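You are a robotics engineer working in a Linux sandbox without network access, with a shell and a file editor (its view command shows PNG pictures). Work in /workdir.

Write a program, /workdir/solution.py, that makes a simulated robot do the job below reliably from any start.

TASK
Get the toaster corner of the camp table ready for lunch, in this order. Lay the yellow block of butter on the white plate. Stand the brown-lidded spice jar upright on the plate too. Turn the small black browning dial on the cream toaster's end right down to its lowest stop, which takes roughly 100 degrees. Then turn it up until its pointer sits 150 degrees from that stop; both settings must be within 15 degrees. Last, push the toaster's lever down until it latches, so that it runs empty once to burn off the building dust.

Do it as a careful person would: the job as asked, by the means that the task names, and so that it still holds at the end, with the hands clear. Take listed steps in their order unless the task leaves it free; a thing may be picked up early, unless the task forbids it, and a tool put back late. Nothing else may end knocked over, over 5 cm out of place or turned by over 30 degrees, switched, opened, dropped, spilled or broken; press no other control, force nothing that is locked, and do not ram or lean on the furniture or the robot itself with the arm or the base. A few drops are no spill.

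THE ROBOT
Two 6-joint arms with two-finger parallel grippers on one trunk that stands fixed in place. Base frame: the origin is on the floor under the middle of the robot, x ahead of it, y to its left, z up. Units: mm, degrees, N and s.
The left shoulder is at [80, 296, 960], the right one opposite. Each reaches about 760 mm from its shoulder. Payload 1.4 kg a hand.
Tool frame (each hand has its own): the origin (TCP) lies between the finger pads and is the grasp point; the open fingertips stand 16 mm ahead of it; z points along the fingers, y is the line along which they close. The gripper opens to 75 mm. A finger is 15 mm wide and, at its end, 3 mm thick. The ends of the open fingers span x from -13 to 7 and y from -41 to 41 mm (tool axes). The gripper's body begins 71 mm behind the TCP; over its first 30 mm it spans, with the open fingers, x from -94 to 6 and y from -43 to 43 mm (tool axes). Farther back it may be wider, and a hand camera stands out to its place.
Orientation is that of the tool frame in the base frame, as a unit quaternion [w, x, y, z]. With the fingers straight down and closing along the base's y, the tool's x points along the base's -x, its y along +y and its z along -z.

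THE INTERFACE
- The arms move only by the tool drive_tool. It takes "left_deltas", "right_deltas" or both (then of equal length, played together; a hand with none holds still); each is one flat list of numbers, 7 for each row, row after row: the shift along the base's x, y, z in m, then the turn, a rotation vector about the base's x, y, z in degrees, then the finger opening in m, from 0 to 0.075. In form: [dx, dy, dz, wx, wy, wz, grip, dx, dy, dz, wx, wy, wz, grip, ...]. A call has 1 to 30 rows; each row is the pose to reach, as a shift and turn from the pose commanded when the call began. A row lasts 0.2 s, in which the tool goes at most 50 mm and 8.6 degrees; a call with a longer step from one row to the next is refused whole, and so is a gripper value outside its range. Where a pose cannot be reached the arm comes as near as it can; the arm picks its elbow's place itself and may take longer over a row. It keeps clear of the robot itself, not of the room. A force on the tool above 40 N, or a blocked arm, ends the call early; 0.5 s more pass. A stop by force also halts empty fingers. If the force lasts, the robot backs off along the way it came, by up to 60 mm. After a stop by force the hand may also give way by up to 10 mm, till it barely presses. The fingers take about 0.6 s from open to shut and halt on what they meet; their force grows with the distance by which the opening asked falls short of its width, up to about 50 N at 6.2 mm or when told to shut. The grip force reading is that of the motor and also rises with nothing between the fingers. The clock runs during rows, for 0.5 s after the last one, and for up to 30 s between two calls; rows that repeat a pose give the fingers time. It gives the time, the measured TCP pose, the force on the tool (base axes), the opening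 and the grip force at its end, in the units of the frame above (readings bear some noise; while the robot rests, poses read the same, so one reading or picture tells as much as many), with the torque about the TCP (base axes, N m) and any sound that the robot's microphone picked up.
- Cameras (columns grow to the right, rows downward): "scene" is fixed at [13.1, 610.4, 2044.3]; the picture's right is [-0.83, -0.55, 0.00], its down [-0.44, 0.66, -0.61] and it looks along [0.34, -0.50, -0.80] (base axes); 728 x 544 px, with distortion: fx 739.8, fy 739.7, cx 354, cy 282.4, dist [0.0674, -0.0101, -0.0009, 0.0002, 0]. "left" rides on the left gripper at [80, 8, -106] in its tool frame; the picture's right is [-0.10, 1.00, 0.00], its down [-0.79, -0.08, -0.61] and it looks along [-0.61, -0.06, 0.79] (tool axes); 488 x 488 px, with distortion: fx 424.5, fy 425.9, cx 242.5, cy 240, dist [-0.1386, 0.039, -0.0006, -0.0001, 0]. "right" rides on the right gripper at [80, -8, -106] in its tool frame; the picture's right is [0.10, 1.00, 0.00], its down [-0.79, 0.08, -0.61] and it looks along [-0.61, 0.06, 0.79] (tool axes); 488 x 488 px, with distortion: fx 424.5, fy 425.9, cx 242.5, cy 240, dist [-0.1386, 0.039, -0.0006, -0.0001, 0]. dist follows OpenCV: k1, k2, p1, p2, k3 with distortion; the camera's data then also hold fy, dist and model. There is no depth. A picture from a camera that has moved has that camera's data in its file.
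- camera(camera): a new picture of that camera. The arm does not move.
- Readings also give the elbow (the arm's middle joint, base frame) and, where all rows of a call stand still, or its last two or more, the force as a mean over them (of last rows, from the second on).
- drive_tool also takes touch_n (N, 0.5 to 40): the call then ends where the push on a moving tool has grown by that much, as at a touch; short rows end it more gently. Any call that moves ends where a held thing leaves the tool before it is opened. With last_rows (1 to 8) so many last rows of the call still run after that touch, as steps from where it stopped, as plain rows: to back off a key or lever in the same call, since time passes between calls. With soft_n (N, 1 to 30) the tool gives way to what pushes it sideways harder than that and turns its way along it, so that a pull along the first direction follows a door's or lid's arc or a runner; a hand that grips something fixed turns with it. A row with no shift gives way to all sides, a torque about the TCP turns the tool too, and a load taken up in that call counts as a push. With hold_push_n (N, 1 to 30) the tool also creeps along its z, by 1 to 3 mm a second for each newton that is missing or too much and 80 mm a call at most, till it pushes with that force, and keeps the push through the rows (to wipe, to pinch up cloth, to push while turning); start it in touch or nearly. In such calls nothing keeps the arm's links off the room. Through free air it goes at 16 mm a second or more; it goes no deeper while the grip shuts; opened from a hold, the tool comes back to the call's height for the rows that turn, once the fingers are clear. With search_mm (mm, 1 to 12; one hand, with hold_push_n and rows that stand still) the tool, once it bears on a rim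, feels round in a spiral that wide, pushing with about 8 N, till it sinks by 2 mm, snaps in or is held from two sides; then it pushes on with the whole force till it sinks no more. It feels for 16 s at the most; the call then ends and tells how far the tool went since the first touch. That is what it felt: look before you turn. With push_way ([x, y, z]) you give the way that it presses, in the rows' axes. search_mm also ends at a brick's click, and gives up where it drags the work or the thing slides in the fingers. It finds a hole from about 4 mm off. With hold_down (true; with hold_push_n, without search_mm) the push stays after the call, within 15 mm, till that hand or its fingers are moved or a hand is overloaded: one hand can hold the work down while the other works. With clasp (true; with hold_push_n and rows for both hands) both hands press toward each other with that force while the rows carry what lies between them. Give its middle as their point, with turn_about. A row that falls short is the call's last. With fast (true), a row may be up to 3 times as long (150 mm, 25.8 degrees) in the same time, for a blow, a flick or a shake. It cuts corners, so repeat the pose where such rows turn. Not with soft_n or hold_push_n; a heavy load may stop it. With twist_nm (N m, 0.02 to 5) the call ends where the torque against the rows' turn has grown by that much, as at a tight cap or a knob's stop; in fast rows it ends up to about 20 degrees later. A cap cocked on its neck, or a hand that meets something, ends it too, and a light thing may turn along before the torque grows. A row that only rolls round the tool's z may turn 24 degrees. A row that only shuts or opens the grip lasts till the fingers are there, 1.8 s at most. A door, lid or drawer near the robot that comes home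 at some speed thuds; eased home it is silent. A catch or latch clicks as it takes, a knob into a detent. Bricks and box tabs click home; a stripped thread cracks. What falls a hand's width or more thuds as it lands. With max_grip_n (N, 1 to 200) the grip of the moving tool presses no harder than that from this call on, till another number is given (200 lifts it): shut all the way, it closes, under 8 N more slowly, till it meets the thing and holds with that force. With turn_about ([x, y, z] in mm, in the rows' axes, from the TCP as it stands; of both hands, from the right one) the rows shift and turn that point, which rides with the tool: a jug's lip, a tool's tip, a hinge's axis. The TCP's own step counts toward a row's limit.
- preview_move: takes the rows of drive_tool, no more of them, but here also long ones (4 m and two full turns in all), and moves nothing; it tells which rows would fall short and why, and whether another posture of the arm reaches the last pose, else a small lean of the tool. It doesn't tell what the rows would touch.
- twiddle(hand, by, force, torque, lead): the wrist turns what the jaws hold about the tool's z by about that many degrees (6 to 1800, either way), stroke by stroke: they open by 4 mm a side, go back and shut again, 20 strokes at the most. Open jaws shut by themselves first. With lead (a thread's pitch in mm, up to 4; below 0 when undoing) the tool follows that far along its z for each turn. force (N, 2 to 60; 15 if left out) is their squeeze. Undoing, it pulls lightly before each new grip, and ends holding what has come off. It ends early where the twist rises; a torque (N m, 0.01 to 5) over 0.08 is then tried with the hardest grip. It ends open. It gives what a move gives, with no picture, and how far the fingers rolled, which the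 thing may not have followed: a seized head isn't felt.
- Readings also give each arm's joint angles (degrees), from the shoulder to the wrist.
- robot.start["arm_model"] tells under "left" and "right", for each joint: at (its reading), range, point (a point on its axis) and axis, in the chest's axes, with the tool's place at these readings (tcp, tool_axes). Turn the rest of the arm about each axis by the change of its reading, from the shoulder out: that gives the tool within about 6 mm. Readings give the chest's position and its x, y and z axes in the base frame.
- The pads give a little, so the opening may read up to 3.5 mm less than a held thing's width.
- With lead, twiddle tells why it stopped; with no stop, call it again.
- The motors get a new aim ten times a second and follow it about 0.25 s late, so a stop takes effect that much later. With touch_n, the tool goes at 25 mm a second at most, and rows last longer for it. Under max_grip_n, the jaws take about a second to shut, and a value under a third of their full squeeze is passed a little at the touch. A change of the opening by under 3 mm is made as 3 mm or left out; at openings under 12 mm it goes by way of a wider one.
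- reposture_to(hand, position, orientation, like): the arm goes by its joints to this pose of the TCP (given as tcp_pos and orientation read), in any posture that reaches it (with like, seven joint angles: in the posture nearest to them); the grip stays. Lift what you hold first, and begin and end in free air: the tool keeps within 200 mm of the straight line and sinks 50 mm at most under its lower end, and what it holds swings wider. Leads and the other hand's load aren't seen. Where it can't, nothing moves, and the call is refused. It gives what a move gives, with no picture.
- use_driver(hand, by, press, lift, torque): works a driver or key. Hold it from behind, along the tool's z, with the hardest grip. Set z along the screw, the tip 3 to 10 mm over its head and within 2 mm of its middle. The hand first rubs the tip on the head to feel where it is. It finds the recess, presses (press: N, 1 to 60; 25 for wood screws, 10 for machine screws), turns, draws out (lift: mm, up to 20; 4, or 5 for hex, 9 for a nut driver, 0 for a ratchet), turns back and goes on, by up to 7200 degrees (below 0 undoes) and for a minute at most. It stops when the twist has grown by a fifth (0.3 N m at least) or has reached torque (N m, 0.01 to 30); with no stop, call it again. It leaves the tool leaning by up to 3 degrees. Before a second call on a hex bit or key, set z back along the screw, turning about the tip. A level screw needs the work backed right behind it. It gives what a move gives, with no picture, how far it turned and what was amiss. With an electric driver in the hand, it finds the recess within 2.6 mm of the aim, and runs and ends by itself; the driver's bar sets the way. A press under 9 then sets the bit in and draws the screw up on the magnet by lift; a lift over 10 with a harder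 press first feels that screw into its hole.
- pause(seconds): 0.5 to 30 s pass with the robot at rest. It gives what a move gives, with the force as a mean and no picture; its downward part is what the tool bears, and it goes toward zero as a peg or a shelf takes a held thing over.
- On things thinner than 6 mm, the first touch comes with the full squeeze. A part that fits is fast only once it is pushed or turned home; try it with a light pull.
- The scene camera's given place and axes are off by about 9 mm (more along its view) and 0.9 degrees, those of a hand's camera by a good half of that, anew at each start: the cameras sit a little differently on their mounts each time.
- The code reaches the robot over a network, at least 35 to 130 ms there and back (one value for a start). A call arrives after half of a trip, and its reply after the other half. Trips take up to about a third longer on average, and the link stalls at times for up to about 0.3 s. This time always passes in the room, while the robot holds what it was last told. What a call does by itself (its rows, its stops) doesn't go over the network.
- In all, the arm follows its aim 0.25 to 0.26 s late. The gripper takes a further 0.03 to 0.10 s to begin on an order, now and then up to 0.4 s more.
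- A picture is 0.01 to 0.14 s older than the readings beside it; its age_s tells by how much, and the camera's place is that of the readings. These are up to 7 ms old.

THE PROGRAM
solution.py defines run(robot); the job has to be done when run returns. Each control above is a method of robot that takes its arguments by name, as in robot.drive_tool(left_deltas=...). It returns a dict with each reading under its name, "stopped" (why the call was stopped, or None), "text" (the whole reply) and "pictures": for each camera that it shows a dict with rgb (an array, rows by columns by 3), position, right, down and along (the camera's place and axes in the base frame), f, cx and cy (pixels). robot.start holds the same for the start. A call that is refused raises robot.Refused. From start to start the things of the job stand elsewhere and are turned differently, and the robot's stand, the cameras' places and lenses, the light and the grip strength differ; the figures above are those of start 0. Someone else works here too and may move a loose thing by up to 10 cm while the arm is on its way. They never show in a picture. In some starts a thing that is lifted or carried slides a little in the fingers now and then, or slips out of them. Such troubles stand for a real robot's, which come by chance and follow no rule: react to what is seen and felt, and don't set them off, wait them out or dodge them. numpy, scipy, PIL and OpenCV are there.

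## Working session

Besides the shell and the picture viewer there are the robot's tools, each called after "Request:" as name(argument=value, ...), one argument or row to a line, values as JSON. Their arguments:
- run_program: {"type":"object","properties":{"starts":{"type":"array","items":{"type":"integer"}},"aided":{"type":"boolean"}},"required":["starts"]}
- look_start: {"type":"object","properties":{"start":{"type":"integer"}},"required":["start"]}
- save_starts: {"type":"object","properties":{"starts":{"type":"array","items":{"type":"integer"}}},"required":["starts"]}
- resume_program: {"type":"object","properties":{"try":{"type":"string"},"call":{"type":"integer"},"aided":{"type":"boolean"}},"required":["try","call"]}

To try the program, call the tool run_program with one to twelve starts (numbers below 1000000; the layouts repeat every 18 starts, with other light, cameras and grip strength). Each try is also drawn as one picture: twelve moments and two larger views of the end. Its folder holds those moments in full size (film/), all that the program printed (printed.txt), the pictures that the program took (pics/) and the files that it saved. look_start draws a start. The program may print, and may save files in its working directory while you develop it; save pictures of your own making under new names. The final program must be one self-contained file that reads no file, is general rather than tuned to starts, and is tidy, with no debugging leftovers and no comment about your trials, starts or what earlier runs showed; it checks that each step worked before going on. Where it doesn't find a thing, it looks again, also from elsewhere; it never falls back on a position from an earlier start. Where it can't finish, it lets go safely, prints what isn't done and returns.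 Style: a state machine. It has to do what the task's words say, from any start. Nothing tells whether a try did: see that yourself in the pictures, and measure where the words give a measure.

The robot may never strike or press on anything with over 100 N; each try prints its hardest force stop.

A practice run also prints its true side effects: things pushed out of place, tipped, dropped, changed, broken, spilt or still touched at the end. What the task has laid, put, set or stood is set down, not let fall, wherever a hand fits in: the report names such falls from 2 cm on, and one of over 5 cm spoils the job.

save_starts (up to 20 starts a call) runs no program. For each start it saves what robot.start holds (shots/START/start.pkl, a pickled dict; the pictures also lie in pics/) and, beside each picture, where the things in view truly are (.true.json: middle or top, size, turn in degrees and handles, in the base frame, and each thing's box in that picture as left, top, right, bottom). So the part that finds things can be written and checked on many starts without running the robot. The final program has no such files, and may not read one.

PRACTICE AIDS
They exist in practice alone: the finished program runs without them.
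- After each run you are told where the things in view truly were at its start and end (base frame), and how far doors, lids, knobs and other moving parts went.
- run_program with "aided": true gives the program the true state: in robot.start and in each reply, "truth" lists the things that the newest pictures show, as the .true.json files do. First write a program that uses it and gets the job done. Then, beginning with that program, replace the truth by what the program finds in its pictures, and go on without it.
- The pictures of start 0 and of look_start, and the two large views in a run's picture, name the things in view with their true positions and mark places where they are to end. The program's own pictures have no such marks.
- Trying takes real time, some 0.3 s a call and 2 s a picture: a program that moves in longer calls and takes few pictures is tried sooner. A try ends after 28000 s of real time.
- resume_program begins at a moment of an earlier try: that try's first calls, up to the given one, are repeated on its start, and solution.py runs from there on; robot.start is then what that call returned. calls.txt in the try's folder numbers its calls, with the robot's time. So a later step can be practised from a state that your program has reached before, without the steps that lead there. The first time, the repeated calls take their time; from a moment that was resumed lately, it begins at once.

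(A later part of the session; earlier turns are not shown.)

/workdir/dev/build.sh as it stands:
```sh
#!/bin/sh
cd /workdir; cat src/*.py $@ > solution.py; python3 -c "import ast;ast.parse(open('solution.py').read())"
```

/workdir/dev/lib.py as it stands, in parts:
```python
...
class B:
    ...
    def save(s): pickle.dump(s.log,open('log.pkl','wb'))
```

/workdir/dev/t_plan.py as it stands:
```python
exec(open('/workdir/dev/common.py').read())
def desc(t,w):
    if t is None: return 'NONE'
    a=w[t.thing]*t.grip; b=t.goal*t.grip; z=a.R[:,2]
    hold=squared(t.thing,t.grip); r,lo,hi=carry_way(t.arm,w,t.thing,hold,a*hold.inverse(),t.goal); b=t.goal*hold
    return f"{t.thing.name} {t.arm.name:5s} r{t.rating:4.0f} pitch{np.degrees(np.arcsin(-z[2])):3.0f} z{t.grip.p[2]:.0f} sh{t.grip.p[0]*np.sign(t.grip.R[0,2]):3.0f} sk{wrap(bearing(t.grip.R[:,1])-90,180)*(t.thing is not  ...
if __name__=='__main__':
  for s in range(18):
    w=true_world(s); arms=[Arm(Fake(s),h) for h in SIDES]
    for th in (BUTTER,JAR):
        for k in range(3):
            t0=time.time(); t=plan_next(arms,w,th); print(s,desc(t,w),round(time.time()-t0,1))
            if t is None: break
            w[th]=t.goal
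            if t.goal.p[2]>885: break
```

Request:
run_program(
  starts=[1072,1073,1074,1075,1076,1077,1078,1079,1080,1081,1082,1083],
)

```text
start 1072: the program ran to its end; ended at 532 s after 253 calls; force stops 1, the hardest at 40 N; side effects: none; picture: runs/058_start1072/film.png
truly, at the start (base frame, mm): butter middle [446.0, -58.0, 898.0], turned -14.0 degrees; dinner plate middle [472.0, 143.0, 892.0], turned 2.0 degrees; spice jar middle [547.0, -208.0, 930.0], turned -108.0 degrees; toaster browning dial middle [662.0, -30.0, 918.0], turned to 100.0 degrees (shut 0.0, open 250.0); toaster lever middle [771.0, 0.0, 1006.0], slid to -0.0 (shut 0.0, open 76.0); microwave timer dial middle [380.0, 377.0, 977.0], turned to 0.0 degrees (shut 0.0, open 300.0); microwave power dial middle [380.0, 377.0, 1074.0], turned to 180.0 degrees (shut 0.0, open 180.0); lid middle [547.0, -208.0, 974.0], turned -108.0 degrees; microwave door middle [408.0, 606.0, 1021.0], turned to 0.0 degrees (shut 0.0, open 100.0); green hand towel middle [689.0, -522.0, 913.0], its own corners [[818.0, -349.0, 913.0], [576.0, -346.0, 913.0], [567.0, -687.0, 913.0], [810.0, -690.0, 913.0]], 100% lying open
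truly, at the end (base frame, mm): butter middle [482.0, 175.0, 904.0], turned -10.0 degrees; dinner plate middle [472.0, 143.0, 892.0], turned 2.0 degrees; spice jar middle [483.0, 115.0, 936.0], turned -106.0 degrees; toaster browning dial middle [661.0, -29.0, 918.0], turned to 150.2 degrees (shut 0.0, open 250.0); toaster lever middle [771.0, 0.0, 931.0], slid to 75.4 (shut 0.0, open 76.0); microwave timer dial middle [380.0, 377.0, 977.0], turned to 0.0 degrees (shut 0.0, open 300.0); microwave power dial middle [380.0, 377.0, 1074.0], turned to 180.0 degrees (shut 0.0, open 180.0); lid middle [483.0, 115.0, 981.0], turned -106.0 degrees; microwave door middle [408.0, 606.0, 1021.0], turned to 0.0 degrees (shut 0.0, open 100.0)
truly, parts that move: toaster browning dial turns from 0 (shut) to 250 (open) degrees: 100 at the start, 0 to 150.4 on the way, 150.2 at the end; toaster lever slides from 0 (shut) to 76 (open) mm: -0 at the start, -0 to 75.4 on the way, 75.4 at the end; microwave timer dial turns from 0 (shut) to 300 (open) degrees: 0 at the start, 0 to 0 on the way, 0 at the end; microwave power dial turns from 0 (shut) to 180 (open) degrees: 180 at the start, 180 to 180 on the way, 180 at the end; microwave door turns from 0 (shut) to 100 (open) degrees: 0 at the start, 0 to 0 on the way, 0 at the end; toaster cancel button slides from 0 (shut) to 2 (open) mm: -0 at the start, -0 to -0 on the way, -0 at the end
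CHOOSE: neither arm can take the butter where it belongs
done: butter laid on the plate
done: spice jar stood on the plate
done: dial turned down to its stop
done: dial turned up by 150 degrees
CHECK_LEVER: the lever has come up again
PRESS_LEVER: the right arm was stopped: stopped in row 16 (right hand): the force on the tool passed its limit at 40 N (the readings are from after the stop); the commanded pose is now the measured one
done: lever latched

start 1073: the program ran to its end; ended at 474 s after 249 calls; force stops 0; side effects: none; picture: runs/058_start1073/film.png
truly, at the start (base frame, mm): butter middle [538.0, -125.0, 898.0], turned -29.0 degrees; dinner plate middle [495.0, 162.0, 892.0], turned 91.0 degrees; spice jar middle [438.0, -139.0, 930.0], turned -136.0 degrees; toaster browning dial middle [662.0, 20.0, 918.0], turned to 100.0 degrees (shut 0.0, open 250.0); toaster lever middle [771.0, 50.0, 1006.0], slid to -0.0 (shut 0.0, open 76.0); lid middle [438.0, -139.0, 974.0], turned -136.0 degrees; microwave power dial middle [380.0, 426.0, 1074.0], turned to 180.0 degrees (shut 0.0, open 180.0); green hand towel middle [689.0, -472.0, 913.0], its own corners [[818.0, -299.0, 913.0], [576.0, -296.0, 913.0], [567.0, -637.0, 913.0], [810.0, -640.0, 913.0]], 100% lying open; toaster cancel button middle [665.0, 80.0, 918.0], slid to -0.0 (shut 0.0, open 2.0)
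truly, at the end (base frame, mm): butter middle [484.0, 181.0, 904.0], turned 30.0 degrees; dinner plate middle [495.0, 162.0, 892.0], turned 91.0 degrees; spice jar middle [518.0, 118.0, 936.0], turned -137.0 degrees; toaster browning dial middle [661.0, 22.0, 918.0], turned to 149.7 degrees (shut 0.0, open 250.0); toaster lever middle [771.0, 51.0, 931.0], slid to 75.4 (shut 0.0, open 76.0); microwave power dial middle [380.0, 426.0, 1074.0], turned to 180.0 degrees (shut 0.0, open 180.0); lid middle [518.0, 118.0, 981.0], turned -137.0 degrees
truly, parts that move: toaster browning dial turns from 0 (shut) to 250 (open) degrees: 100 at the start, -0 to 149.7 on the way, 149.7 at the end; toaster lever slides from 0 (shut) to 76 (open) mm: -0 at the start, -0 to 75.4 on the way, 75.4 at the end; microwave power dial turns from 0 (shut) to 180 (open) degrees: 180 at the start, 180 to 180 on the way, 180 at the end; toaster cancel button slides from 0 (shut) to 2 (open) mm: -0 at the start, -0 to -0 on the way, -0 at the end
done: butter laid on the plate
done: spice jar stood on the plate
done: dial turned down to its stop
done: dial turned up by 150 degrees
CHECK_LEVER: the lever has come up again
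done: lever latched

start 1074: the program ran to its end; ended at 360 s after 182 calls; force stops 0; side effects: none; picture: runs/058_start1074/film.png
truly, at the start (base frame, mm): butter middle [460.0, 10.0, 898.0], turned -78.0 degrees; dinner plate middle [560.0, 230.0, 892.0], turned 180.0 degrees; spice jar middle [490.0, -148.0, 930.0], turned -65.0 degrees; toaster browning dial middle [712.0, 20.0, 918.0], turned to 100.0 degrees (shut 0.0, open 250.0); toaster lever middle [821.0, 50.0, 1006.0], slid to -0.0 (shut 0.0, open 76.0); lid middle [490.0, -148.0, 974.0], turned -65.0 degrees; microwave power dial middle [430.0, 426.0, 1074.0], turned to 180.0 degrees (shut 0.0, open 180.0); microwave door middle [458.0, 656.0, 1021.0], turned to 0.0 degrees (shut 0.0, open 100.0)
truly, at the end (base frame, mm): butter middle [565.0, 259.0, 904.0], turned -21.0 degrees; dinner plate middle [560.0, 230.0, 892.0], turned -180.0 degrees; spice jar middle [545.0, 198.0, 936.0], turned -15.0 degrees; toaster browning dial middle [712.0, 21.0, 918.0], turned to 150.4 degrees (shut 0.0, open 250.0); toaster lever middle [821.0, 50.0, 931.0], slid to 75.4 (shut 0.0, open 76.0); microwave timer dial middle [430.0, 426.0, 977.0], turned to 0.0 degrees (shut 0.0, open 300.0); microwave power dial middle [430.0, 426.0, 1074.0], turned to 180.0 degrees (shut 0.0, open 180.0); lid middle [545.0, 198.0, 981.0], turned -15.0 degrees
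truly, parts that move: toaster browning dial turns from 0 (shut) to 250 (open) degrees: 100 at the start, -0 to 156.5 on the way, 150.4 at the end; toaster lever slides from 0 (shut) to 76 (open) mm: -0 at the start, -0 to 75.4 on the way, 75.4 at the end; microwave power dial turns from 0 (shut) to 180 (open) degrees: 180 at the start, 180 to 180 on the way, 180 at the end; microwave door turns from 0 (shut) to 100 (open) degrees: 0 at the start, 0 to 0 on the way, 0 at the end; microwave timer dial turns from 0 (shut) to 300 (open) degrees: 0 at the start, 0 to 0 on the way, 0 at the end; toaster cancel button slides from 0 (shut) to 2 (open) mm: -0 at the start, -0 to -0 on the way, -0 at the end
done: butter laid on the plate
done: spice jar stood on the plate
done: dial turned down to its stop
done: dial turned up by 150 degrees
done: lever latched

start 1075: the program ran to its end; ended at 353 s after 184 calls; force stops 0; side effects: none; picture: runs/058_start1075/film.png
truly, at the start (base frame, mm): butter middle [456.0, 5.0, 898.0], turned 122.0 degrees; dinner plate middle [524.0, 221.0, 892.0], turned -2.0 degrees; spice jar middle [583.0, -8.0, 930.0], turned -129.0 degrees; toaster browning dial middle [712.0, 20.0, 918.0], turned to 100.0 degrees (shut 0.0, open 250.0); toaster lever middle [821.0, 50.0, 1006.0], slid to -0.0 (shut 0.0, open 76.0); lid middle [583.0, -8.0, 974.0], turned -129.0 degrees
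truly, at the end (base frame, mm): butter middle [532.0, 246.0, 904.0], turned 170.0 degrees; dinner plate middle [524.0, 221.0, 892.0], turned -2.0 degrees; spice jar middle [515.0, 183.0, 936.0], turned -102.0 degrees; toaster browning dial middle [712.0, 21.0, 918.0], turned to 150.4 degrees (shut 0.0, open 250.0); toaster lever middle [821.0, 50.0, 931.0], slid to 75.4 (shut 0.0, open 76.0); lid middle [515.0, 183.0, 981.0], turned -102.0 degrees
truly, parts that move: toaster browning dial turns from 0 (shut) to 250 (open) degrees: 100 at the start, -0 to 151 on the way, 150.4 at the end; toaster lever slides from 0 (shut) to 76 (open) mm: -0 at the start, -0 to 75.4 on the way, 75.4 at the end; toaster cancel button slides from 0 (shut) to 2 (open) mm: -0 at the start, -0 to -0 on the way, -0 at the end
done: butter laid on the plate
done: spice jar stood on the plate
done: dial turned down to its stop
done: dial turned up by 150 degrees
done: lever latched

start 1076: the program ran to its end; ended at 634 s after 278 calls; force stops 0; side effects: none; picture: runs/058_start1076/film.png
truly, at the start (base frame, mm): butter middle [466.0, 12.0, 898.0], turned -13.0 degrees; dinner plate middle [426.0, 234.0, 892.0], turned -175.0 degrees; spice jar middle [478.0, -73.0, 930.0], turned 155.0 degrees; toaster browning dial middle [612.0, 20.0, 918.0], turned to 100.0 degrees (shut 0.0, open 250.0); toaster lever middle [721.0, 50.0, 1006.0], slid to -0.0 (shut 0.0, open 76.0); microwave timer dial middle [330.0, 426.0, 977.0], turned to 0.0 degrees (shut 0.0, open 300.0); microwave door middle [358.0, 656.0, 1021.0], turned to 0.0 degrees (shut 0.0, open 100.0); slice of bread middle [608.0, 531.0, 1157.0]; lid middle [478.0, -73.0, 974.0], turned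 155.0 degrees; green hand towel middle [639.0, -472.0, 913.0], its own corners [[768.0, -299.0, 913.0], [526.0, -296.0, 913.0], [517.0, -637.0, 913.0], [760.0, -640.0, 913.0]], 100% lying open
truly, at the end (base frame, mm): butter middle [430.0, 262.0, 904.0], turned -8.0 degrees; dinner plate middle [426.0, 234.0, 892.0], turned -175.0 degrees; spice jar middle [414.0, 195.0, 936.0], turned 153.0 degrees; toaster browning dial middle [611.0, 20.0, 918.0], turned to 150.2 degrees (shut 0.0, open 250.0); toaster lever middle [721.0, 50.0, 931.0], slid to 75.4 (shut 0.0, open 76.0); microwave timer dial middle [330.0, 426.0, 977.0], turned to 0.0 degrees (shut 0.0, open 300.0); microwave power dial middle [330.0, 426.0, 1074.0], turned to 180.0 degrees (shut 0.0, open 180.0); lid middle [414.0, 195.0, 981.0], turned 153.0 degrees; microwave door middle [358.0, 656.0, 1021.0], turned to 0.0 degrees (shut 0.0, open 100.0)
truly, parts that move: toaster browning dial turns from 0 (shut) to 250 (open) degrees: 100 at the start, -0 to 151.3 on the way, 150.2 at the end; toaster lever slides from 0 (shut) to 76 (open) mm: -0 at the start, -0 to 75.4 on the way, 75.4 at the end; microwave timer dial turns from 0 (shut) to 300 (open) degrees: 0 at the start, 0 to 0 on the way, 0 at the end; microwave door turns from 0 (shut) to 100 (open) degrees: 0 at the start, 0 to 0 on the way, 0 at the end; microwave power dial turns from 0 (shut) to 180 (open) degrees: 180 at the start, 180 to 180 on the way, 180 at the end; toaster cancel button slides from 0 (shut) to 2 (open) mm: -0 at the start, -0 to -0 on the way, -0 at the end
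PICK: what the left hand sees does not lie as it was thought to
PICK: the butter is not in sight where it was
PICK: what the left hand sees does not lie as it was thought to
PARK: the left arm finds no clear way
PARK: the left arm finds no clear way
PARK: the left arm finds no clear way
done: butter laid on the plate
done: spice jar stood on the plate
done: dial turned down to its stop
done: dial turned up by 150 degrees
done: lever latched

start 1077: the program ran to its end; ended at 329 s after 171 calls; force stops 0; side effects: none; picture: runs/058_start1077/film.png
truly, at the start (base frame, mm): butter middle [399.0, -98.0, 898.0], turned -81.0 degrees; dinner plate middle [510.0, 130.0, 892.0], turned 180.0 degrees; spice jar middle [533.0, -110.0, 930.0], turned -68.0 degrees; toaster browning dial middle [662.0, -80.0, 918.0], turned to 100.0 degrees (shut 0.0, open 250.0); toaster lever middle [771.0, -50.0, 1006.0], slid to -0.0 (shut 0.0, open 76.0); microwave door middle [408.0, 556.0, 1021.0], turned to 0.0 degrees (shut 0.0, open 100.0); microwave power dial middle [380.0, 327.0, 1074.0], turned to 180.0 degrees (shut 0.0, open 180.0); microwave timer dial middle [380.0, 327.0, 977.0], turned to 0.0 degrees (shut 0.0, open 300.0); lid middle [533.0, -110.0, 974.0], turned -68.0 degrees; slice of bread middle [533.0, 431.0, 1157.0]; slice of bread middle [533.0, 571.0, 1157.0]; microwave turntable middle [573.0, 548.0, 928.0], turned to 0.0 degrees (shut 0.0, open 90.0)
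truly, at the end (base frame, mm): butter middle [518.0, 152.0, 904.0], turned -19.0 degrees; dinner plate middle [510.0, 130.0, 892.0], turned 180.0 degrees; spice jar middle [497.0, 87.0, 936.0], turned -64.0 degrees; toaster browning dial middle [661.0, -79.0, 918.0], turned to 149.5 degrees (shut 0.0, open 250.0); toaster lever middle [771.0, -50.0, 931.0], slid to 75.4 (shut 0.0, open 76.0); microwave timer dial middle [380.0, 327.0, 977.0], turned to 0.0 degrees (shut 0.0, open 300.0); microwave power dial middle [380.0, 327.0, 1074.0], turned to 180.0 degrees (shut 0.0, open 180.0); microwave door middle [408.0, 556.0, 1021.0], turned to 0.0 degrees (shut 0.0, open 100.0); lid middle [497.0, 87.0, 981.0], turned -64.0 degrees; slice of bread middle [533.0, 431.0, 1157.0]
truly, parts that move: toaster browning dial turns from 0 (shut) to 250 (open) degrees: 100 at the start, -0 to 153.8 on the way, 149.5 at the end; toaster lever slides from 0 (shut) to 76 (open) mm: -0 at the start, -0 to 75.4 on the way, 75.4 at the end; microwave door turns from 0 (shut) to 100 (open) degrees: 0 at the start, 0 to 0 on the way, 0 at the end; microwave power dial turns from 0 (shut) to 180 (open) degrees: 180 at the start, 180 to 180 on the way, 180 at the end; microwave timer dial turns from 0 (shut) to 300 (open) degrees: 0 at the start, 0 to 0 on the way, 0 at the end; microwave turntable turns from 0 (shut) to 90 (open) degrees: 0 at the start, 0 to 0 on the way, 0 at the end; toaster cancel button slides from 0 (shut) to 2 (open) mm: -0 at the start, -0 to -0 on the way, -0 at the end
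done: butter laid on the plate
done: spice jar stood on the plate
done: dial turned down to its stop
done: dial turned up by 150 degrees
done: lever latched

start 1078: the program ran to its end; ended at 486 s after 248 calls; force stops 0; side effects: none; picture: runs/058_start1078/film.png
truly, at the start (base frame, mm): butter middle [487.0, -97.0, 898.0], turned 95.0 degrees; dinner plate middle [500.0, 123.0, 892.0], turned 178.0 degrees; spice jar middle [537.0, -207.0, 930.0], turned 65.0 degrees; toaster browning dial middle [662.0, -80.0, 918.0], turned to 100.0 degrees (shut 0.0, open 250.0); toaster lever middle [771.0, -50.0, 1006.0], slid to -0.0 (shut 0.0, open 76.0); microwave door middle [408.0, 556.0, 1021.0], turned to 0.0 degrees (shut 0.0, open 100.0); microwave power dial middle [380.0, 327.0, 1074.0], turned to 180.0 degrees (shut 0.0, open 180.0); microwave timer dial middle [380.0, 327.0, 977.0], turned to 0.0 degrees (shut 0.0, open 300.0); lid middle [537.0, -207.0, 974.0], turned 65.0 degrees; microwave turntable middle [573.0, 548.0, 928.0], turned to 0.0 degrees (shut 0.0, open 90.0)
truly, at the end (base frame, mm): butter middle [507.0, 150.0, 904.0], turned 160.0 degrees; dinner plate middle [500.0, 123.0, 892.0], turned 178.0 degrees; spice jar middle [493.0, 88.0, 936.0], turned 62.0 degrees; toaster browning dial middle [662.0, -79.0, 918.0], turned to 150.1 degrees (shut 0.0, open 250.0); toaster lever middle [771.0, -50.0, 931.0], slid to 75.4 (shut 0.0, open 76.0); microwave timer dial middle [380.0, 327.0, 977.0], turned to 0.0 degrees (shut 0.0, open 300.0); microwave power dial middle [380.0, 327.0, 1074.0], turned to 180.0 degrees (shut 0.0, open 180.0); microwave door middle [408.0, 556.0, 1021.0], turned to 0.0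 degrees (shut 0.0, open 100.0); lid middle [493.0, 88.0, 981.0], turned 62.0 degrees
truly, parts that move: toaster browning dial turns from 0 (shut) to 250 (open) degrees: 100 at the start, 0 to 150.2 on the way, 150.1 at the end; toaster lever slides from 0 (shut) to 76 (open) mm: -0 at the start, -0 to 75.4 on the way, 75.4 at the end; microwave door turns from 0 (shut) to 100 (open) degrees: 0 at the start, 0 to 0 on the way, 0 at the end; microwave power dial turns from 0 (shut) to 180 (open) degrees: 180 at the start, 180 to 180 on the way, 180 at the end; microwave timer dial turns from 0 (shut) to 300 (open) degrees: 0 at the start, 0 to 0 on the way, 0 at the end; microwave turntable turns from 0 (shut) to 90 (open) degrees: 0 at the start, 0 to 0 on the way, 0 at the end; toaster cancel button slides from 0 (shut) to 2 (open) mm: -0 at the start, -0 to -0 on the way, -0 at the end
the butter is set down again: it has slid in the fingers
the butter is set down again: it has slid in the fingers
done: butter laid on the plate
done: spice jar stood on the plate
done: dial turned down to its stop
done: dial turned up by 150 degrees
CHECK_LEVER: the lever has come up again
done: lever latched

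start 1079: the program ran to its end; ended at 450 s after 216 calls; force stops 0; side effects: none; picture: runs/058_start1079/film.png
truly, at the start (base frame, mm): butter middle [542.0, 11.0, 898.0], turned -139.0 degrees; dinner plate middle [510.0, 230.0, 892.0], turned 180.0 degrees; spice jar middle [426.0, -117.0, 930.0], turned -4.0 degrees; toaster browning dial middle [662.0, 20.0, 918.0], turned to 100.0 degrees (shut 0.0, open 250.0); toaster lever middle [771.0, 50.0, 1006.0], slid to -0.0 (shut 0.0, open 76.0); lid middle [426.0, -117.0, 974.0], turned -4.0 degrees; microwave power dial middle [380.0, 426.0, 1074.0], turned to 180.0 degrees (shut 0.0, open 180.0); microwave door middle [408.0, 656.0, 1021.0], turned to 0.0 degrees (shut 0.0, open 100.0); slice of bread middle [588.0, 418.0, 1157.0]; green hand towel middle [689.0, -472.0, 913.0], its own corners [[818.0, -299.0, 913.0], [576.0, -296.0, 913.0], [567.0, -637.0, 913.0], [810.0, -640.0, 913.0]], 100% lying open; toaster cancel button middle [665.0, 80.0, 918.0], slid to -0.0 (shut 0.0, open 2.0)
truly, at the end (base frame, mm): butter middle [511.0, 253.0, 904.0], turned -170.0 degrees; dinner plate middle [510.0, 230.0, 892.0], turned -180.0 degrees; spice jar middle [523.0, 181.0, 936.0], turned -9.0 degrees; toaster browning dial middle [661.0, 20.0, 918.0], turned to 150.4 degrees (shut 0.0, open 250.0); toaster lever middle [771.0, 50.0, 931.0], slid to 75.4 (shut 0.0, open 76.0); microwave power dial middle [380.0, 426.0, 1074.0], turned to 180.0 degrees (shut 0.0, open 180.0); lid middle [523.0, 181.0, 981.0], turned -9.0 degrees; microwave door middle [408.0, 656.0, 1021.0], turned to 0.0 degrees (shut 0.0, open 100.0)
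truly, parts that move: toaster browning dial turns from 0 (shut) to 250 (open) degrees: 100 at the start, 0 to 150.5 on the way, 150.4 at the end; toaster lever slides from 0 (shut) to 76 (open) mm: -0 at the start, -0 to 75.4 on the way, 75.4 at the end; microwave power dial turns from 0 (shut) to 180 (open) degrees: 180 at the start, 180 to 180 on the way, 180 at the end; microwave door turns from 0 (shut) to 100 (open) degrees: 0 at the start, 0 to 0 on the way, 0 at the end; toaster cancel button slides from 0 (shut) to 2 (open) mm: -0 at the start, -0 to -0 on the way, -0 at the end
done: butter laid on the plate
done: spice jar stood on the plate
done: dial turned down to its stop
done: dial turned up by 150 degrees
done: lever latched

start 1080: the program ran to its end; ended at 368 s after 122 calls; force stops 0; side effects: none; picture: runs/058_start1080/film.png
truly, at the start (base frame, mm): butter middle [467.0, -68.0, 898.0], turned -169.0 degrees; dinner plate middle [460.0, 180.0, 892.0], turned 180.0 degrees; spice jar middle [463.0, -194.0, 930.0], turned -106.0 degrees; toaster browning dial middle [612.0, -30.0, 918.0], turned to 100.0 degrees (shut 0.0, open 250.0); toaster lever middle [721.0, 0.0, 1006.0], slid to -0.0 (shut 0.0, open 76.0); microwave power dial middle [330.0, 377.0, 1074.0], turned to 180.0 degrees (shut 0.0, open 180.0); microwave timer dial middle [330.0, 377.0, 977.0], turned to 0.0 degrees (shut 0.0, open 300.0); lid middle [463.0, -194.0, 974.0], turned -106.0 degrees; toaster cancel button middle [615.0, 30.0, 918.0], slid to -0.0 (shut 0.0, open 2.0); slice of bread middle [580.0, 481.0, 1157.0]; microwave door middle [358.0, 606.0, 1021.0], turned to 0.0 degrees (shut 0.0, open 100.0); toaster middle [752.0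, 0.0, 975.0], turned -90.0 degrees; green hand towel middle [639.0, -522.0, 913.0], its own corners [[768.0, -349.0, 913.0], [526.0, -346.0, 913.0], [517.0, -687.0, 913.0], [760.0, -690.0, 913.0]], 100% lying open
truly, at the end (base frame, mm): butter middle [458.0, 207.0, 922.0], turned -169.0 degrees; dinner plate middle [478.0, 92.0, 892.0], turned -179.0 degrees; spice jar middle [463.0, -194.0, 930.0], turned -106.0 degrees; toaster browning dial middle [612.0, -30.0, 918.0], turned to 100.0 degrees (shut 0.0, open 250.0); toaster lever middle [721.0, 0.0, 1006.0], slid to -0.0 (shut 0.0, open 76.0); microwave timer dial middle [330.0, 377.0, 977.0], turned to 0.0 degrees (shut 0.0, open 300.0); microwave power dial middle [330.0, 377.0, 1074.0], turned to 180.0 degrees (shut 0.0, open 180.0); lid middle [463.0, -194.0, 974.0], turned -106.0 degrees; microwave door middle [358.0, 606.0, 1021.0], turned to 0.0 degrees (shut 0.0, open 100.0)
truly, parts that move: toaster browning dial turns from 0 (shut) to 250 (open) degrees: 100 at the start, 100 to 100 on the way, 100 at the end; toaster lever slides from 0 (shut) to 76 (open) mm: -0 at the start, -0 to -0 on the way, -0 at the end; microwave power dial turns from 0 (shut) to 180 (open) degrees: 180 at the start, 180 to 180 on the way, 180 at the end; microwave timer dial turns from 0 (shut) to 300 (open) degrees: 0 at the start, 0 to 0 on the way, 0 at the end; toaster cancel button slides from 0 (shut) to 2 (open) mm: -0 at the start, -0 to -0 on the way, -0 at the end; microwave door turns from 0 (shut) to 100 (open) degrees: 0 at the start, 0 to 0 on the way, 0 at the end
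PICK: what the left hand sees does not lie as it was thought to
PICK: what the left hand sees does not lie as it was thought to
PICK: what the left hand sees does not lie as it was thought to
PICK: what the left hand sees does not lie as it was thought to
PICK: what the left hand sees does not lie as it was thought to
PICK: what the left hand sees does not lie as it was thought to
PICK: what the left hand sees does not lie as it was thought to
not done: butter laid on the plate; spice jar stood on the plate; dial turned down to its stop; dial turned up by 150 degrees; lever latched

start 1081: the program ran to its end; ended at 361 s after 181 calls; force stops 0; side effects: none; picture: runs/058_start1081/film.png
truly, at the start (base frame, mm): butter middle [546.0, -80.0, 898.0], turned -129.0 degrees; dinner plate middle [498.0, 170.0, 892.0], turned 175.0 degrees; spice jar middle [443.0, -101.0, 930.0], turned 147.0 degrees; toaster browning dial middle [662.0, -30.0, 918.0], turned to 100.0 degrees (shut 0.0, open 250.0); toaster lever middle [771.0, 0.0, 1006.0], slid to -0.0 (shut 0.0, open 76.0); microwave power dial middle [380.0, 377.0, 1074.0], turned to 180.0 degrees (shut 0.0, open 180.0); lid middle [443.0, -101.0, 974.0], turned 147.0 degrees; microwave door middle [408.0, 606.0, 1021.0], turned to 0.0 degrees (shut 0.0, open 100.0); toaster cancel button middle [665.0, 30.0, 918.0], slid to -0.0 (shut 0.0, open 2.0); green hand towel middle [689.0, -522.0, 913.0], its own corners [[818.0, -349.0, 913.0], [576.0, -346.0, 913.0], [567.0, -687.0, 913.0], [810.0, -690.0, 913.0]], 100% lying open
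truly, at the end (base frame, mm): butter middle [475.0, 199.0, 904.0], turned -141.0 degrees; dinner plate middle [498.0, 170.0, 892.0], turned 175.0 degrees; spice jar middle [520.0, 149.0, 936.0], turned 164.0 degrees; toaster browning dial middle [661.0, -30.0, 918.0], turned to 150.4 degrees (shut 0.0, open 250.0); toaster lever middle [770.0, 0.0, 931.0], slid to 75.4 (shut 0.0, open 76.0); microwave timer dial middle [380.0, 377.0, 977.0], turned to 0.0 degrees (shut 0.0, open 300.0); microwave power dial middle [380.0, 377.0, 1074.0], turned to 180.0 degrees (shut 0.0, open 180.0); lid middle [520.0, 149.0, 981.0], turned 164.0 degrees; microwave door middle [408.0, 606.0, 1021.0], turned to 0.0 degrees (shut 0.0, open 100.0)
truly, parts that move: toaster browning dial turns from 0 (shut) to 250 (open) degrees: 100 at the start, 0 to 150.5 on the way, 150.4 at the end; toaster lever slides from 0 (shut) to 76 (open) mm: -0 at the start, -0 to 75.4 on the way, 75.4 at the end; microwave power dial turns from 0 (shut) to 180 (open) degrees: 180 at the start, 180 to 180 on the way, 180 at the end; microwave door turns from 0 (shut) to 100 (open) degrees: 0 at the start, 0 to 0 on the way, 0 at the end; toaster cancel button slides from 0 (shut) to 2 (open) mm: -0 at the start, -0 to -0 on the way, -0 at the end; microwave timer dial turns from 0 (shut) to 300 (open) degrees: 0 at the start, 0 to 0 on the way, 0 at the end
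done: butter laid on the plate
done: spice jar stood on the plate
done: dial turned down to its stop
done: dial turned up by 150 degrees
done: lever latched

start 1082: the program ran to its end; ended at 370 s after 190 calls; force stops 1, the hardest at 40 N; side effects: none; picture: runs/058_start1082/film.png
truly, at the start (base frame, mm): butter middle [453.0, -17.0, 898.0], turned -126.0 degrees; dinner plate middle [510.0, 230.0, 892.0], turned 180.0 degrees; spice jar middle [451.0, -152.0, 930.0], turned -156.0 degrees; toaster browning dial middle [662.0, 20.0, 918.0], turned to 100.0 degrees (shut 0.0, open 250.0); toaster lever middle [771.0, 50.0, 1006.0], slid to -0.0 (shut 0.0, open 76.0); microwave timer dial middle [380.0, 426.0, 977.0], turned to 0.0 degrees (shut 0.0, open 300.0); lid middle [451.0, -152.0, 974.0], turned -156.0 degrees; microwave power dial middle [380.0, 426.0, 1074.0], turned to 180.0 degrees (shut 0.0, open 180.0); slice of bread middle [469.0, 531.0, 1157.0]; microwave door middle [408.0, 656.0, 1021.0], turned to 0.0 degrees (shut 0.0, open 100.0); green hand towel middle [689.0, -472.0, 913.0], its own corners [[818.0, -299.0, 913.0], [576.0, -296.0, 913.0], [567.0, -637.0, 913.0], [810.0, -640.0, 913.0]], 100% lying open; toaster cancel button middle [665.0, 80.0, 918.0], slid to -0.0 (shut 0.0, open 2.0)
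truly, at the end (base frame, mm): butter middle [503.0, 256.0, 904.0], turned -160.0 degrees; dinner plate middle [510.0, 230.0, 892.0], turned -180.0 degrees; spice jar middle [524.0, 191.0, 936.0], turned -156.0 degrees; toaster browning dial middle [661.0, 20.0, 918.0], turned to 149.9 degrees (shut 0.0, open 250.0); toaster lever middle [771.0, 50.0, 931.0], slid to 75.4 (shut 0.0, open 76.0); microwave timer dial middle [380.0, 426.0, 977.0], turned to 0.0 degrees (shut 0.0, open 300.0); microwave power dial middle [380.0, 426.0, 1074.0], turned to 180.0 degrees (shut 0.0, open 180.0); lid middle [524.0, 191.0, 981.0], turned -156.0 degrees; slice of bread middle [469.0, 531.0, 1157.0]; microwave door middle [408.0, 656.0, 1021.0], turned to 0.0 degrees (shut 0.0, open 100.0)
truly, parts that move: toaster browning dial turns from 0 (shut) to 250 (open) degrees: 100 at the start, -0 to 149.9 on the way, 149.9 at the end; toaster lever slides from 0 (shut) to 76 (open) mm: -0 at the start, -0 to 75.4 on the way, 75.4 at the end; microwave timer dial turns from 0 (shut) to 300 (open) degrees: 0 at the start, 0 to 0 on the way, 0 at the end; microwave power dial turns from 0 (shut) to 180 (open) degrees: 180 at the start, 180 to 180 on the way, 180 at the end; microwave door turns from 0 (shut) to 100 (open) degrees: 0 at the start, 0 to 0 on the way, 0 at the end; toaster cancel button slides from 0 (shut) to 2 (open) mm: -0 at the start, -0 to -0 on the way, -0 at the end
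done: butter laid on the plate
done: spice jar stood on the plate
done: dial turned down to its stop
done: dial turned up by 150 degrees
PRESS_LEVER: the left arm was stopped: stopped in row 15 (left hand): the force on the tool passed its limit at 40 N (the readings are from after the stop); the commanded pose is now the measured one
done: lever latched

start 1083: the program ran to its end; ended at 490 s after 251 calls; force stops 0; side effects: none; picture: runs/058_start1083/film.png
truly, at the start (base frame, mm): butter middle [570.0, 25.0, 898.0], turned 102.0 degrees; dinner plate middle [560.0, 230.0, 892.0], turned 180.0 degrees; spice jar middle [482.0, -154.0, 930.0], turned 131.0 degrees; toaster browning dial middle [712.0, 20.0, 918.0], turned to 100.0 degrees (shut 0.0, open 250.0); toaster lever middle [821.0, 50.0, 1006.0], slid to -0.0 (shut 0.0, open 76.0); lid middle [482.0, -154.0, 974.0], turned 131.0 degrees; microwave power dial middle [430.0, 426.0, 1074.0], turned to 180.0 degrees (shut 0.0, open 180.0); microwave door middle [458.0, 656.0, 1021.0], turned to 0.0 degrees (shut 0.0, open 100.0)
truly, at the end (base frame, mm): butter middle [559.0, 251.0, 904.0], turned -180.0 degrees; dinner plate middle [560.0, 230.0, 892.0], turned -180.0 degrees; spice jar middle [578.0, 187.0, 936.0], turned 146.0 degrees; toaster browning dial middle [711.0, 20.0, 918.0], turned to 150.4 degrees (shut 0.0, open 250.0); toaster lever middle [821.0, 50.0, 931.0], slid to 75.4 (shut 0.0, open 76.0); microwave timer dial middle [430.0, 426.0, 977.0], turned to 0.0 degrees (shut 0.0, open 300.0); microwave power dial middle [430.0, 426.0, 1074.0], turned to 180.0 degrees (shut 0.0, open 180.0); lid middle [578.0, 187.0, 981.0], turned 146.0 degrees
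truly, parts that move: toaster browning dial turns from 0 (shut) to 250 (open) degrees: 100 at the start, 0 to 150.7 on the way, 150.4 at the end; toaster lever slides from 0 (shut) to 76 (open) mm: -0 at the start, -0 to 75.4 on the way, 75.4 at the end; microwave power dial turns from 0 (shut) to 180 (open) degrees: 180 at the start, 180 to 180 on the way, 180 at the end; microwave door turns from 0 (shut) to 100 (open) degrees: 0 at the start, 0 to 0 on the way, 0 at the end; microwave timer dial turns from 0 (shut) to 300 (open) degrees: 0 at the start, 0 to 0 on the way, 0 at the end; toaster cancel button slides from 0 (shut) to 2 (open) mm: -0 at the start, -0 to -0 on the way, -0 at the end
done: butter laid on the plate
the jar is set down again: it has slid in the fingers
done: spice jar stood on the plate
done: dial turned down to its stop
done: dial turned up by 150 degrees
CHECK_LEVER: the lever has come up again
done: lever latched
```

```bash
cd /workdir; md5sum solution.py; ls runs/058_start1080 runs/058_start1080/pics | head -80; cat runs/058_start1080/calls.txt | cut -c1-150 | head -130
```

```text
98e1382961d913c6ebf3c55d7c3651d1  solution.py
runs/058_start1080:
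calls.txt
film
film.png
pics
printed.txt
solution.py

runs/058_start1080/pics:
000_left.json
000_left.png
000_right.json
000_right.png
000_scene.json
000_scene.png
005_scene.json
005_scene.png
006_scene.json
006_scene.png
010_right.json
010_right.png
017_left.json
017_left.png
021_scene.json
021_scene.png
022_scene.json
022_scene.png
023_scene.json
023_scene.png
029_left.json
029_left.png
033_left.json
033_left.png
036_left.json
036_left.png
039_scene.json
039_scene.png
041_scene.json
041_scene.png
043_left.json
043_left.png
046_scene.json
046_scene.png
055_scene.json
055_scene.png
056_scene.json
056_scene.png
060_left.json
060_left.png
064_left.json
064_left.png
070_scene.json
070_scene.png
071_scene.json
071_scene.png
075_left.json
075_left.png
082_scene.json
082_scene.png
083_scene.json
083_scene.png
085_right.json
085_right.png
091_left.json
091_left.png
097_scene.json
097_scene.png
098_scene.json
098_scene.png
100_right.json
100_right.png
106_left.json
106_left.png
112_scene.json
112_scene.png
113_scene.json
113_scene.png
115_right.json
115_right.png
120_left.json
1 5.6 s drive_tool
2 11.5 s drive_tool
3 11.6 s camera
4 12.2 s camera
5 19.4 s drive_tool
6 20.4 s drive_tool
7 20.4 s camera
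8 27.4 s drive_tool
9 28.3 s drive_tool
10 34.9 s drive_tool
11 36.1 s drive_tool
12 36.1 s camera
13 43.1 s drive_tool
14 44.2 s drive_tool
15 44.3 s camera
16 44.4 s camera
17 45.1 s camera
18 51.9 s drive_tool
19 58.5 s drive_tool
20 61.8 s drive_tool
21 61.9 s camera
22 63.0 s drive_tool
23 64.3 s drive_tool
24 64.4 s camera
25 65.8 s drive_tool
26 69.2 s drive_tool
27 69.2 s camera
28 72.0 s drive_tool
29 72.1 s camera
30 73.6 s drive_tool
31 73.7 s camera
32 74.9 s drive_tool
33 75.0 s camera
34 80.0 s drive_tool
35 80.0 s camera
36 81.0 s drive_tool
37 82.0 s drive_tool
38 83.2 s drive_tool
39 85.3 s drive_tool
40 91.9 s drive_tool
41 94.0 s drive_tool
42 94.1 s camera
43 95.0 s camera
44 107.2 s drive_tool
45 110.4 s drive_tool
46 110.4 s camera
47 111.7 s drive_tool
48 113.0 s drive_tool
49 113.1 s camera
50 114.1 s drive_tool
51 116.9 s drive_tool
52 123.5 s drive_tool
53 127.3 s drive_tool
54 127.3 s camera
55 128.1 s camera
56 139.8 s drive_tool
57 143.8 s drive_tool
58 143.9 s camera
59 144.9 s drive_tool
60 147.7 s drive_tool
61 154.3 s drive_tool
62 156.8 s drive_tool
63 156.9 s camera
64 157.7 s camera
65 163.8 s drive_tool
66 163.8 s camera
67 169.8 s drive_tool
68 181.7 s drive_tool
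69 185.9 s drive_tool
70 185.9 s camera
71 187.0 s drive_tool
72 189.8 s drive_tool
73 196.5 s drive_tool
74 200.2 s drive_tool
75 200.3 s camera
76 201.0 s camera
77 207.1 s drive_tool
78 207.2 s camera
79 213.1 s drive_tool
80 224.9 s drive_tool
81 229.1 s drive_tool
82 229.1 s camera
83 230.2 s drive_tool
84 232.9 s drive_tool
85 239.5 s drive_tool
86 242.0 s drive_tool
87 242.1 s camera
88 242.7 s camera
89 248.8 s drive_tool
90 248.8 s camera
91 254.8 s drive_tool
92 266.7 s drive_tool
93 270.8 s drive_tool
94 270.9 s camera
95 271.9 s drive_tool
96 274.7 s drive_tool
97 281.2 s drive_tool
98 283.8 s drive_tool
99 283.9 s camera
100 284.7 s camera
101 290.8 s drive_tool
102 290.9 s camera
103 296.8 s drive_tool
104 308.6 s drive_tool
105 312.6 s drive_tool
106 312.6 s camera
107 313.7 s drive_tool
108 316.5 s drive_tool
109 323.1 s drive_tool
110 325.6 s drive_tool
111 325.7 s camera
112 326.5 s camera
113 332.6 s drive_tool
114 332.7 s camera
115 338.6 s drive_tool
116 350.6 s drive_tool
117 354.7 s drive_tool
118 354.7 s camera
119 355.8 s drive_tool
120 358.6 s drive_tool
121 365.2 s drive_tool
122 367.7 s drive_tool
```

View /workdir/runs/058_start1080/film.png

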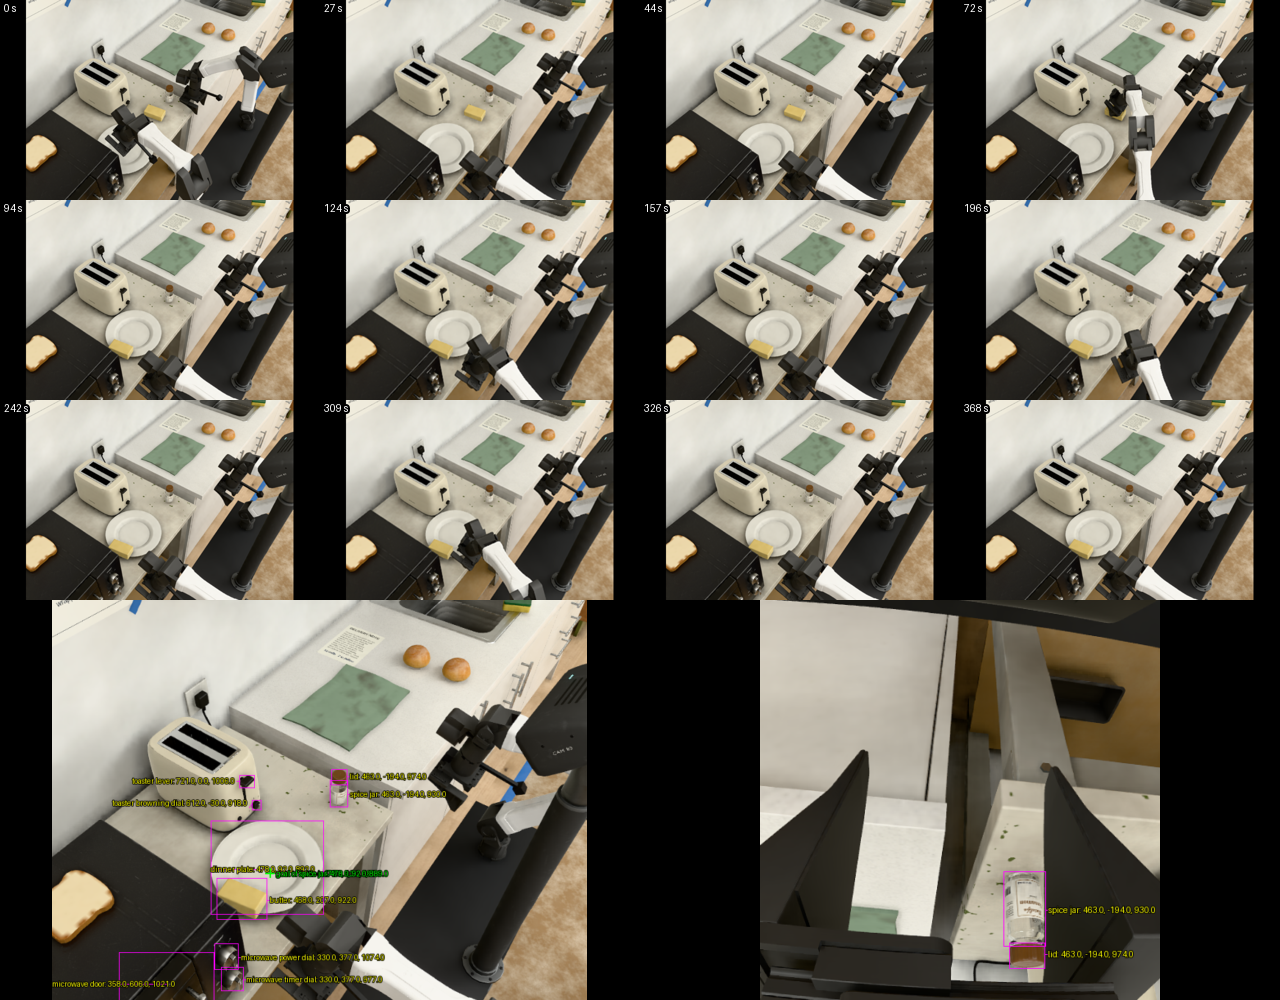

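```bash
cd /workdir; python3 - <<'E'
from PIL import Image, ImageDraw
d='runs/058_start1080/pics/'
n=['039_scene','041_scene','046_scene','055_scene','060_left','064_left','075_left','091_left']
W=Image.new('RGB',(4*400,2*400))
for i,k in enumerate(n):
    im=Image.open(d+k+'.png').convert('RGB')
    if 'scene' in k: im=im.crop((150,180,450,480))
    im=im.resize((400,400),Image.LANCZOS); ImageDraw.Draw(im).text((4,4),k,fill=(255,0,0)); W.paste(im,(400*(i%4),400*(i//4)))
W.save('/tmp/o.png')
E
cat dev/replay.py dev/common.py; cat dev/overlay.py
```

```text
exec(open('/workdir/dev/t_plan.py').read().split("if __name__")[0])
import os
class Stop(BaseException): pass
class Replay:
    class Refused(Exception): pass
    def __init__(s,run,upto):
        s.L=pickle.load(open(f'/workdir/runs/{run}/log.pkl','rb')); s.i=0; s.upto=upto
        f=f'/workdir/runs/{run}/start.pkl'
        s.start=pickle.load(open(f if os.path.exists(f) else f"/workdir/shots/{run.split('start')[1]}/start.pkl",'rb'))
    def __getattr__(s,name):
        def call(**kw):
            while s.i<len(s.L) and 'held' in s.L[s.i]: s.i+=1
            if s.i>=s.upto: raise Stop()
            e=s.L[s.i]; s.i+=1
            assert e['call']==name,(s.i,name,e['call'])
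            return e['reply']
        return call
def replay(run,upto,state=None):
    """Runs until call upto has been answered and then, if given, until that state begins."""
    job=Job(Replay(run,upto))
    if state:
        f=getattr(job,state)
        def g():
            if job.robot.i>=upto: raise Stop()
            return f()
        setattr(job,state,g)
    try: job.run()
    except Stop: pass
    return job
import sys,pickle,json,time,glob
exec(''.join(open(f).read() for f in sorted(glob.glob('/workdir/src/*.py')) if f.split('/')[-1][:2]<=__import__('os').environ.get('UPTO','99')))
np.set_printoptions(precision=1,suppress=True,linewidth=220)
class Fake:
    def __init__(s,n): s.start=pickle.load(open(f'/workdir/shots/{n}/start.pkl','rb'))
    class Refused(Exception): pass
def true_world(s):
    T={t['name']:t for t in json.load(open(f'/workdir/shots/{s}/pics/000_scene.true.json'))['things']}
    f=lambda c,y=0: Pose((c[0],c[1],880),about(Z,float(y)))
    t=f(np.array(T['toaster lever']['handles'][0])+[14.3,-30,0])
    return {TABLE:t,FURNITURE:t,TOASTER:t,LEVER:t,PLATE:f(T['dinner plate']['centre']),BUTTER:f(T['butter']['centre'],T['butter']['yaw']),JAR:f(T['lid']['centre'])}
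exec(open('/workdir/dev/common.py').read())
# overlay.py RUN OUT calls... : pictures with the fitted outlines
L=pickle.load(open(sys.argv[1]+'/log.pkl','rb')); tiles=[]
for i in map(int,sys.argv[3:]):
    e=L[i-1]; pic=list(e['reply']['pictures'].values())[0]; S=2 if pic['rgb'].shape[1]<600 else 2
    im=cv2.resize(np.ascontiguousarray(pic['rgb']).astype(np.uint8),None,fx=S,fy=S,interpolation=cv2.INTER_CUBIC)
    for parts,col,con,pose,cam,hid in e.get('fits',[]):
        v=View(pic,Pose(*cam),e.get('white')); v.hidden=hid
        for c in cv2.findContours(cv2.resize(hid,None,fx=S,fy=S),cv2.RETR_LIST,cv2.CHAIN_APPROX_SIMPLE)[0]: cv2.polylines(im,[c],True,(0,0,255),1)
        if pose:
            m=Model(parts,col,con,3); P=Pose(*pose); pts,n,d=v.edges(m,P,3.0)
            for q,dd in zip(v.project(P(pts)),d): cv2.circle(im,tuple(((q+0.5)*S).astype(int)),1,(0,255,0) if abs(dd)<1.5 else (255,0,0),-1)
    cv2.putText(im,str(i),(5,25),0,0.9,(255,0,255),2); tiles.append(im)
h=max(t.shape[0] for t in tiles); w=max(t.shape[1] for t in tiles); n=min(len(tiles),int(__import__('os').environ.get('COLS',2)))
M=np.zeros((h*((len(tiles)+n-1)//n),w*n,3),np.uint8)
for k,t in enumerate(tiles): M[k//n*h:k//n*h+t.shape[0],k%n*w:k%n*w+t.shape[1]]=t
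f=min(1,1500/M.shape[1]); cv2.imwrite(sys.argv[2],cv2.resize(M,None,fx=f,fy=f,interpolation=cv2.INTER_AREA)[...,::-1])
```

View /tmp/o.png

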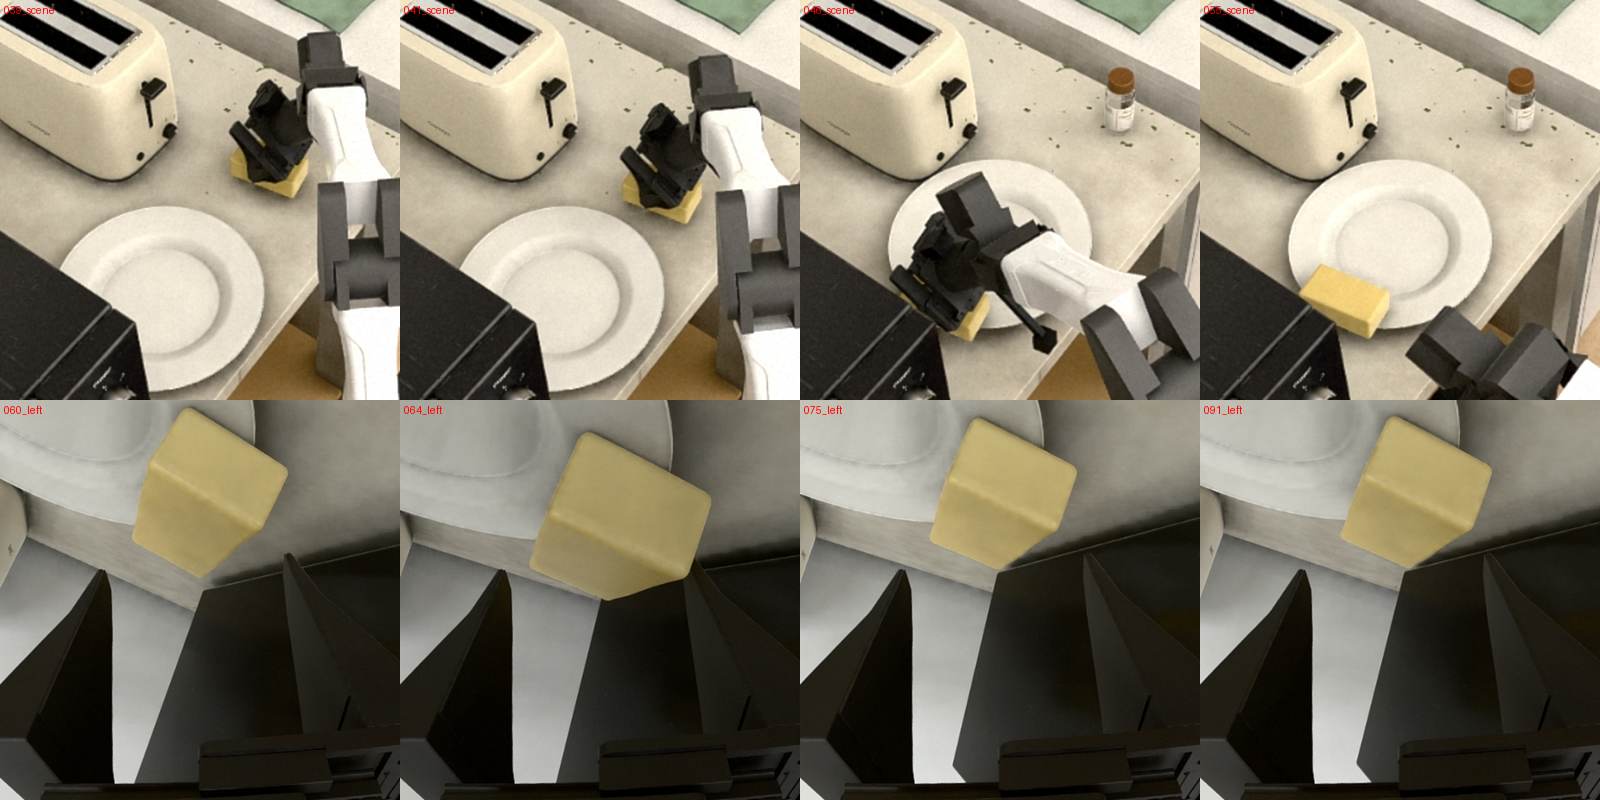

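```bash
cd /workdir; dev/build.sh dev/rec0.py
```

```text
(no output)
```

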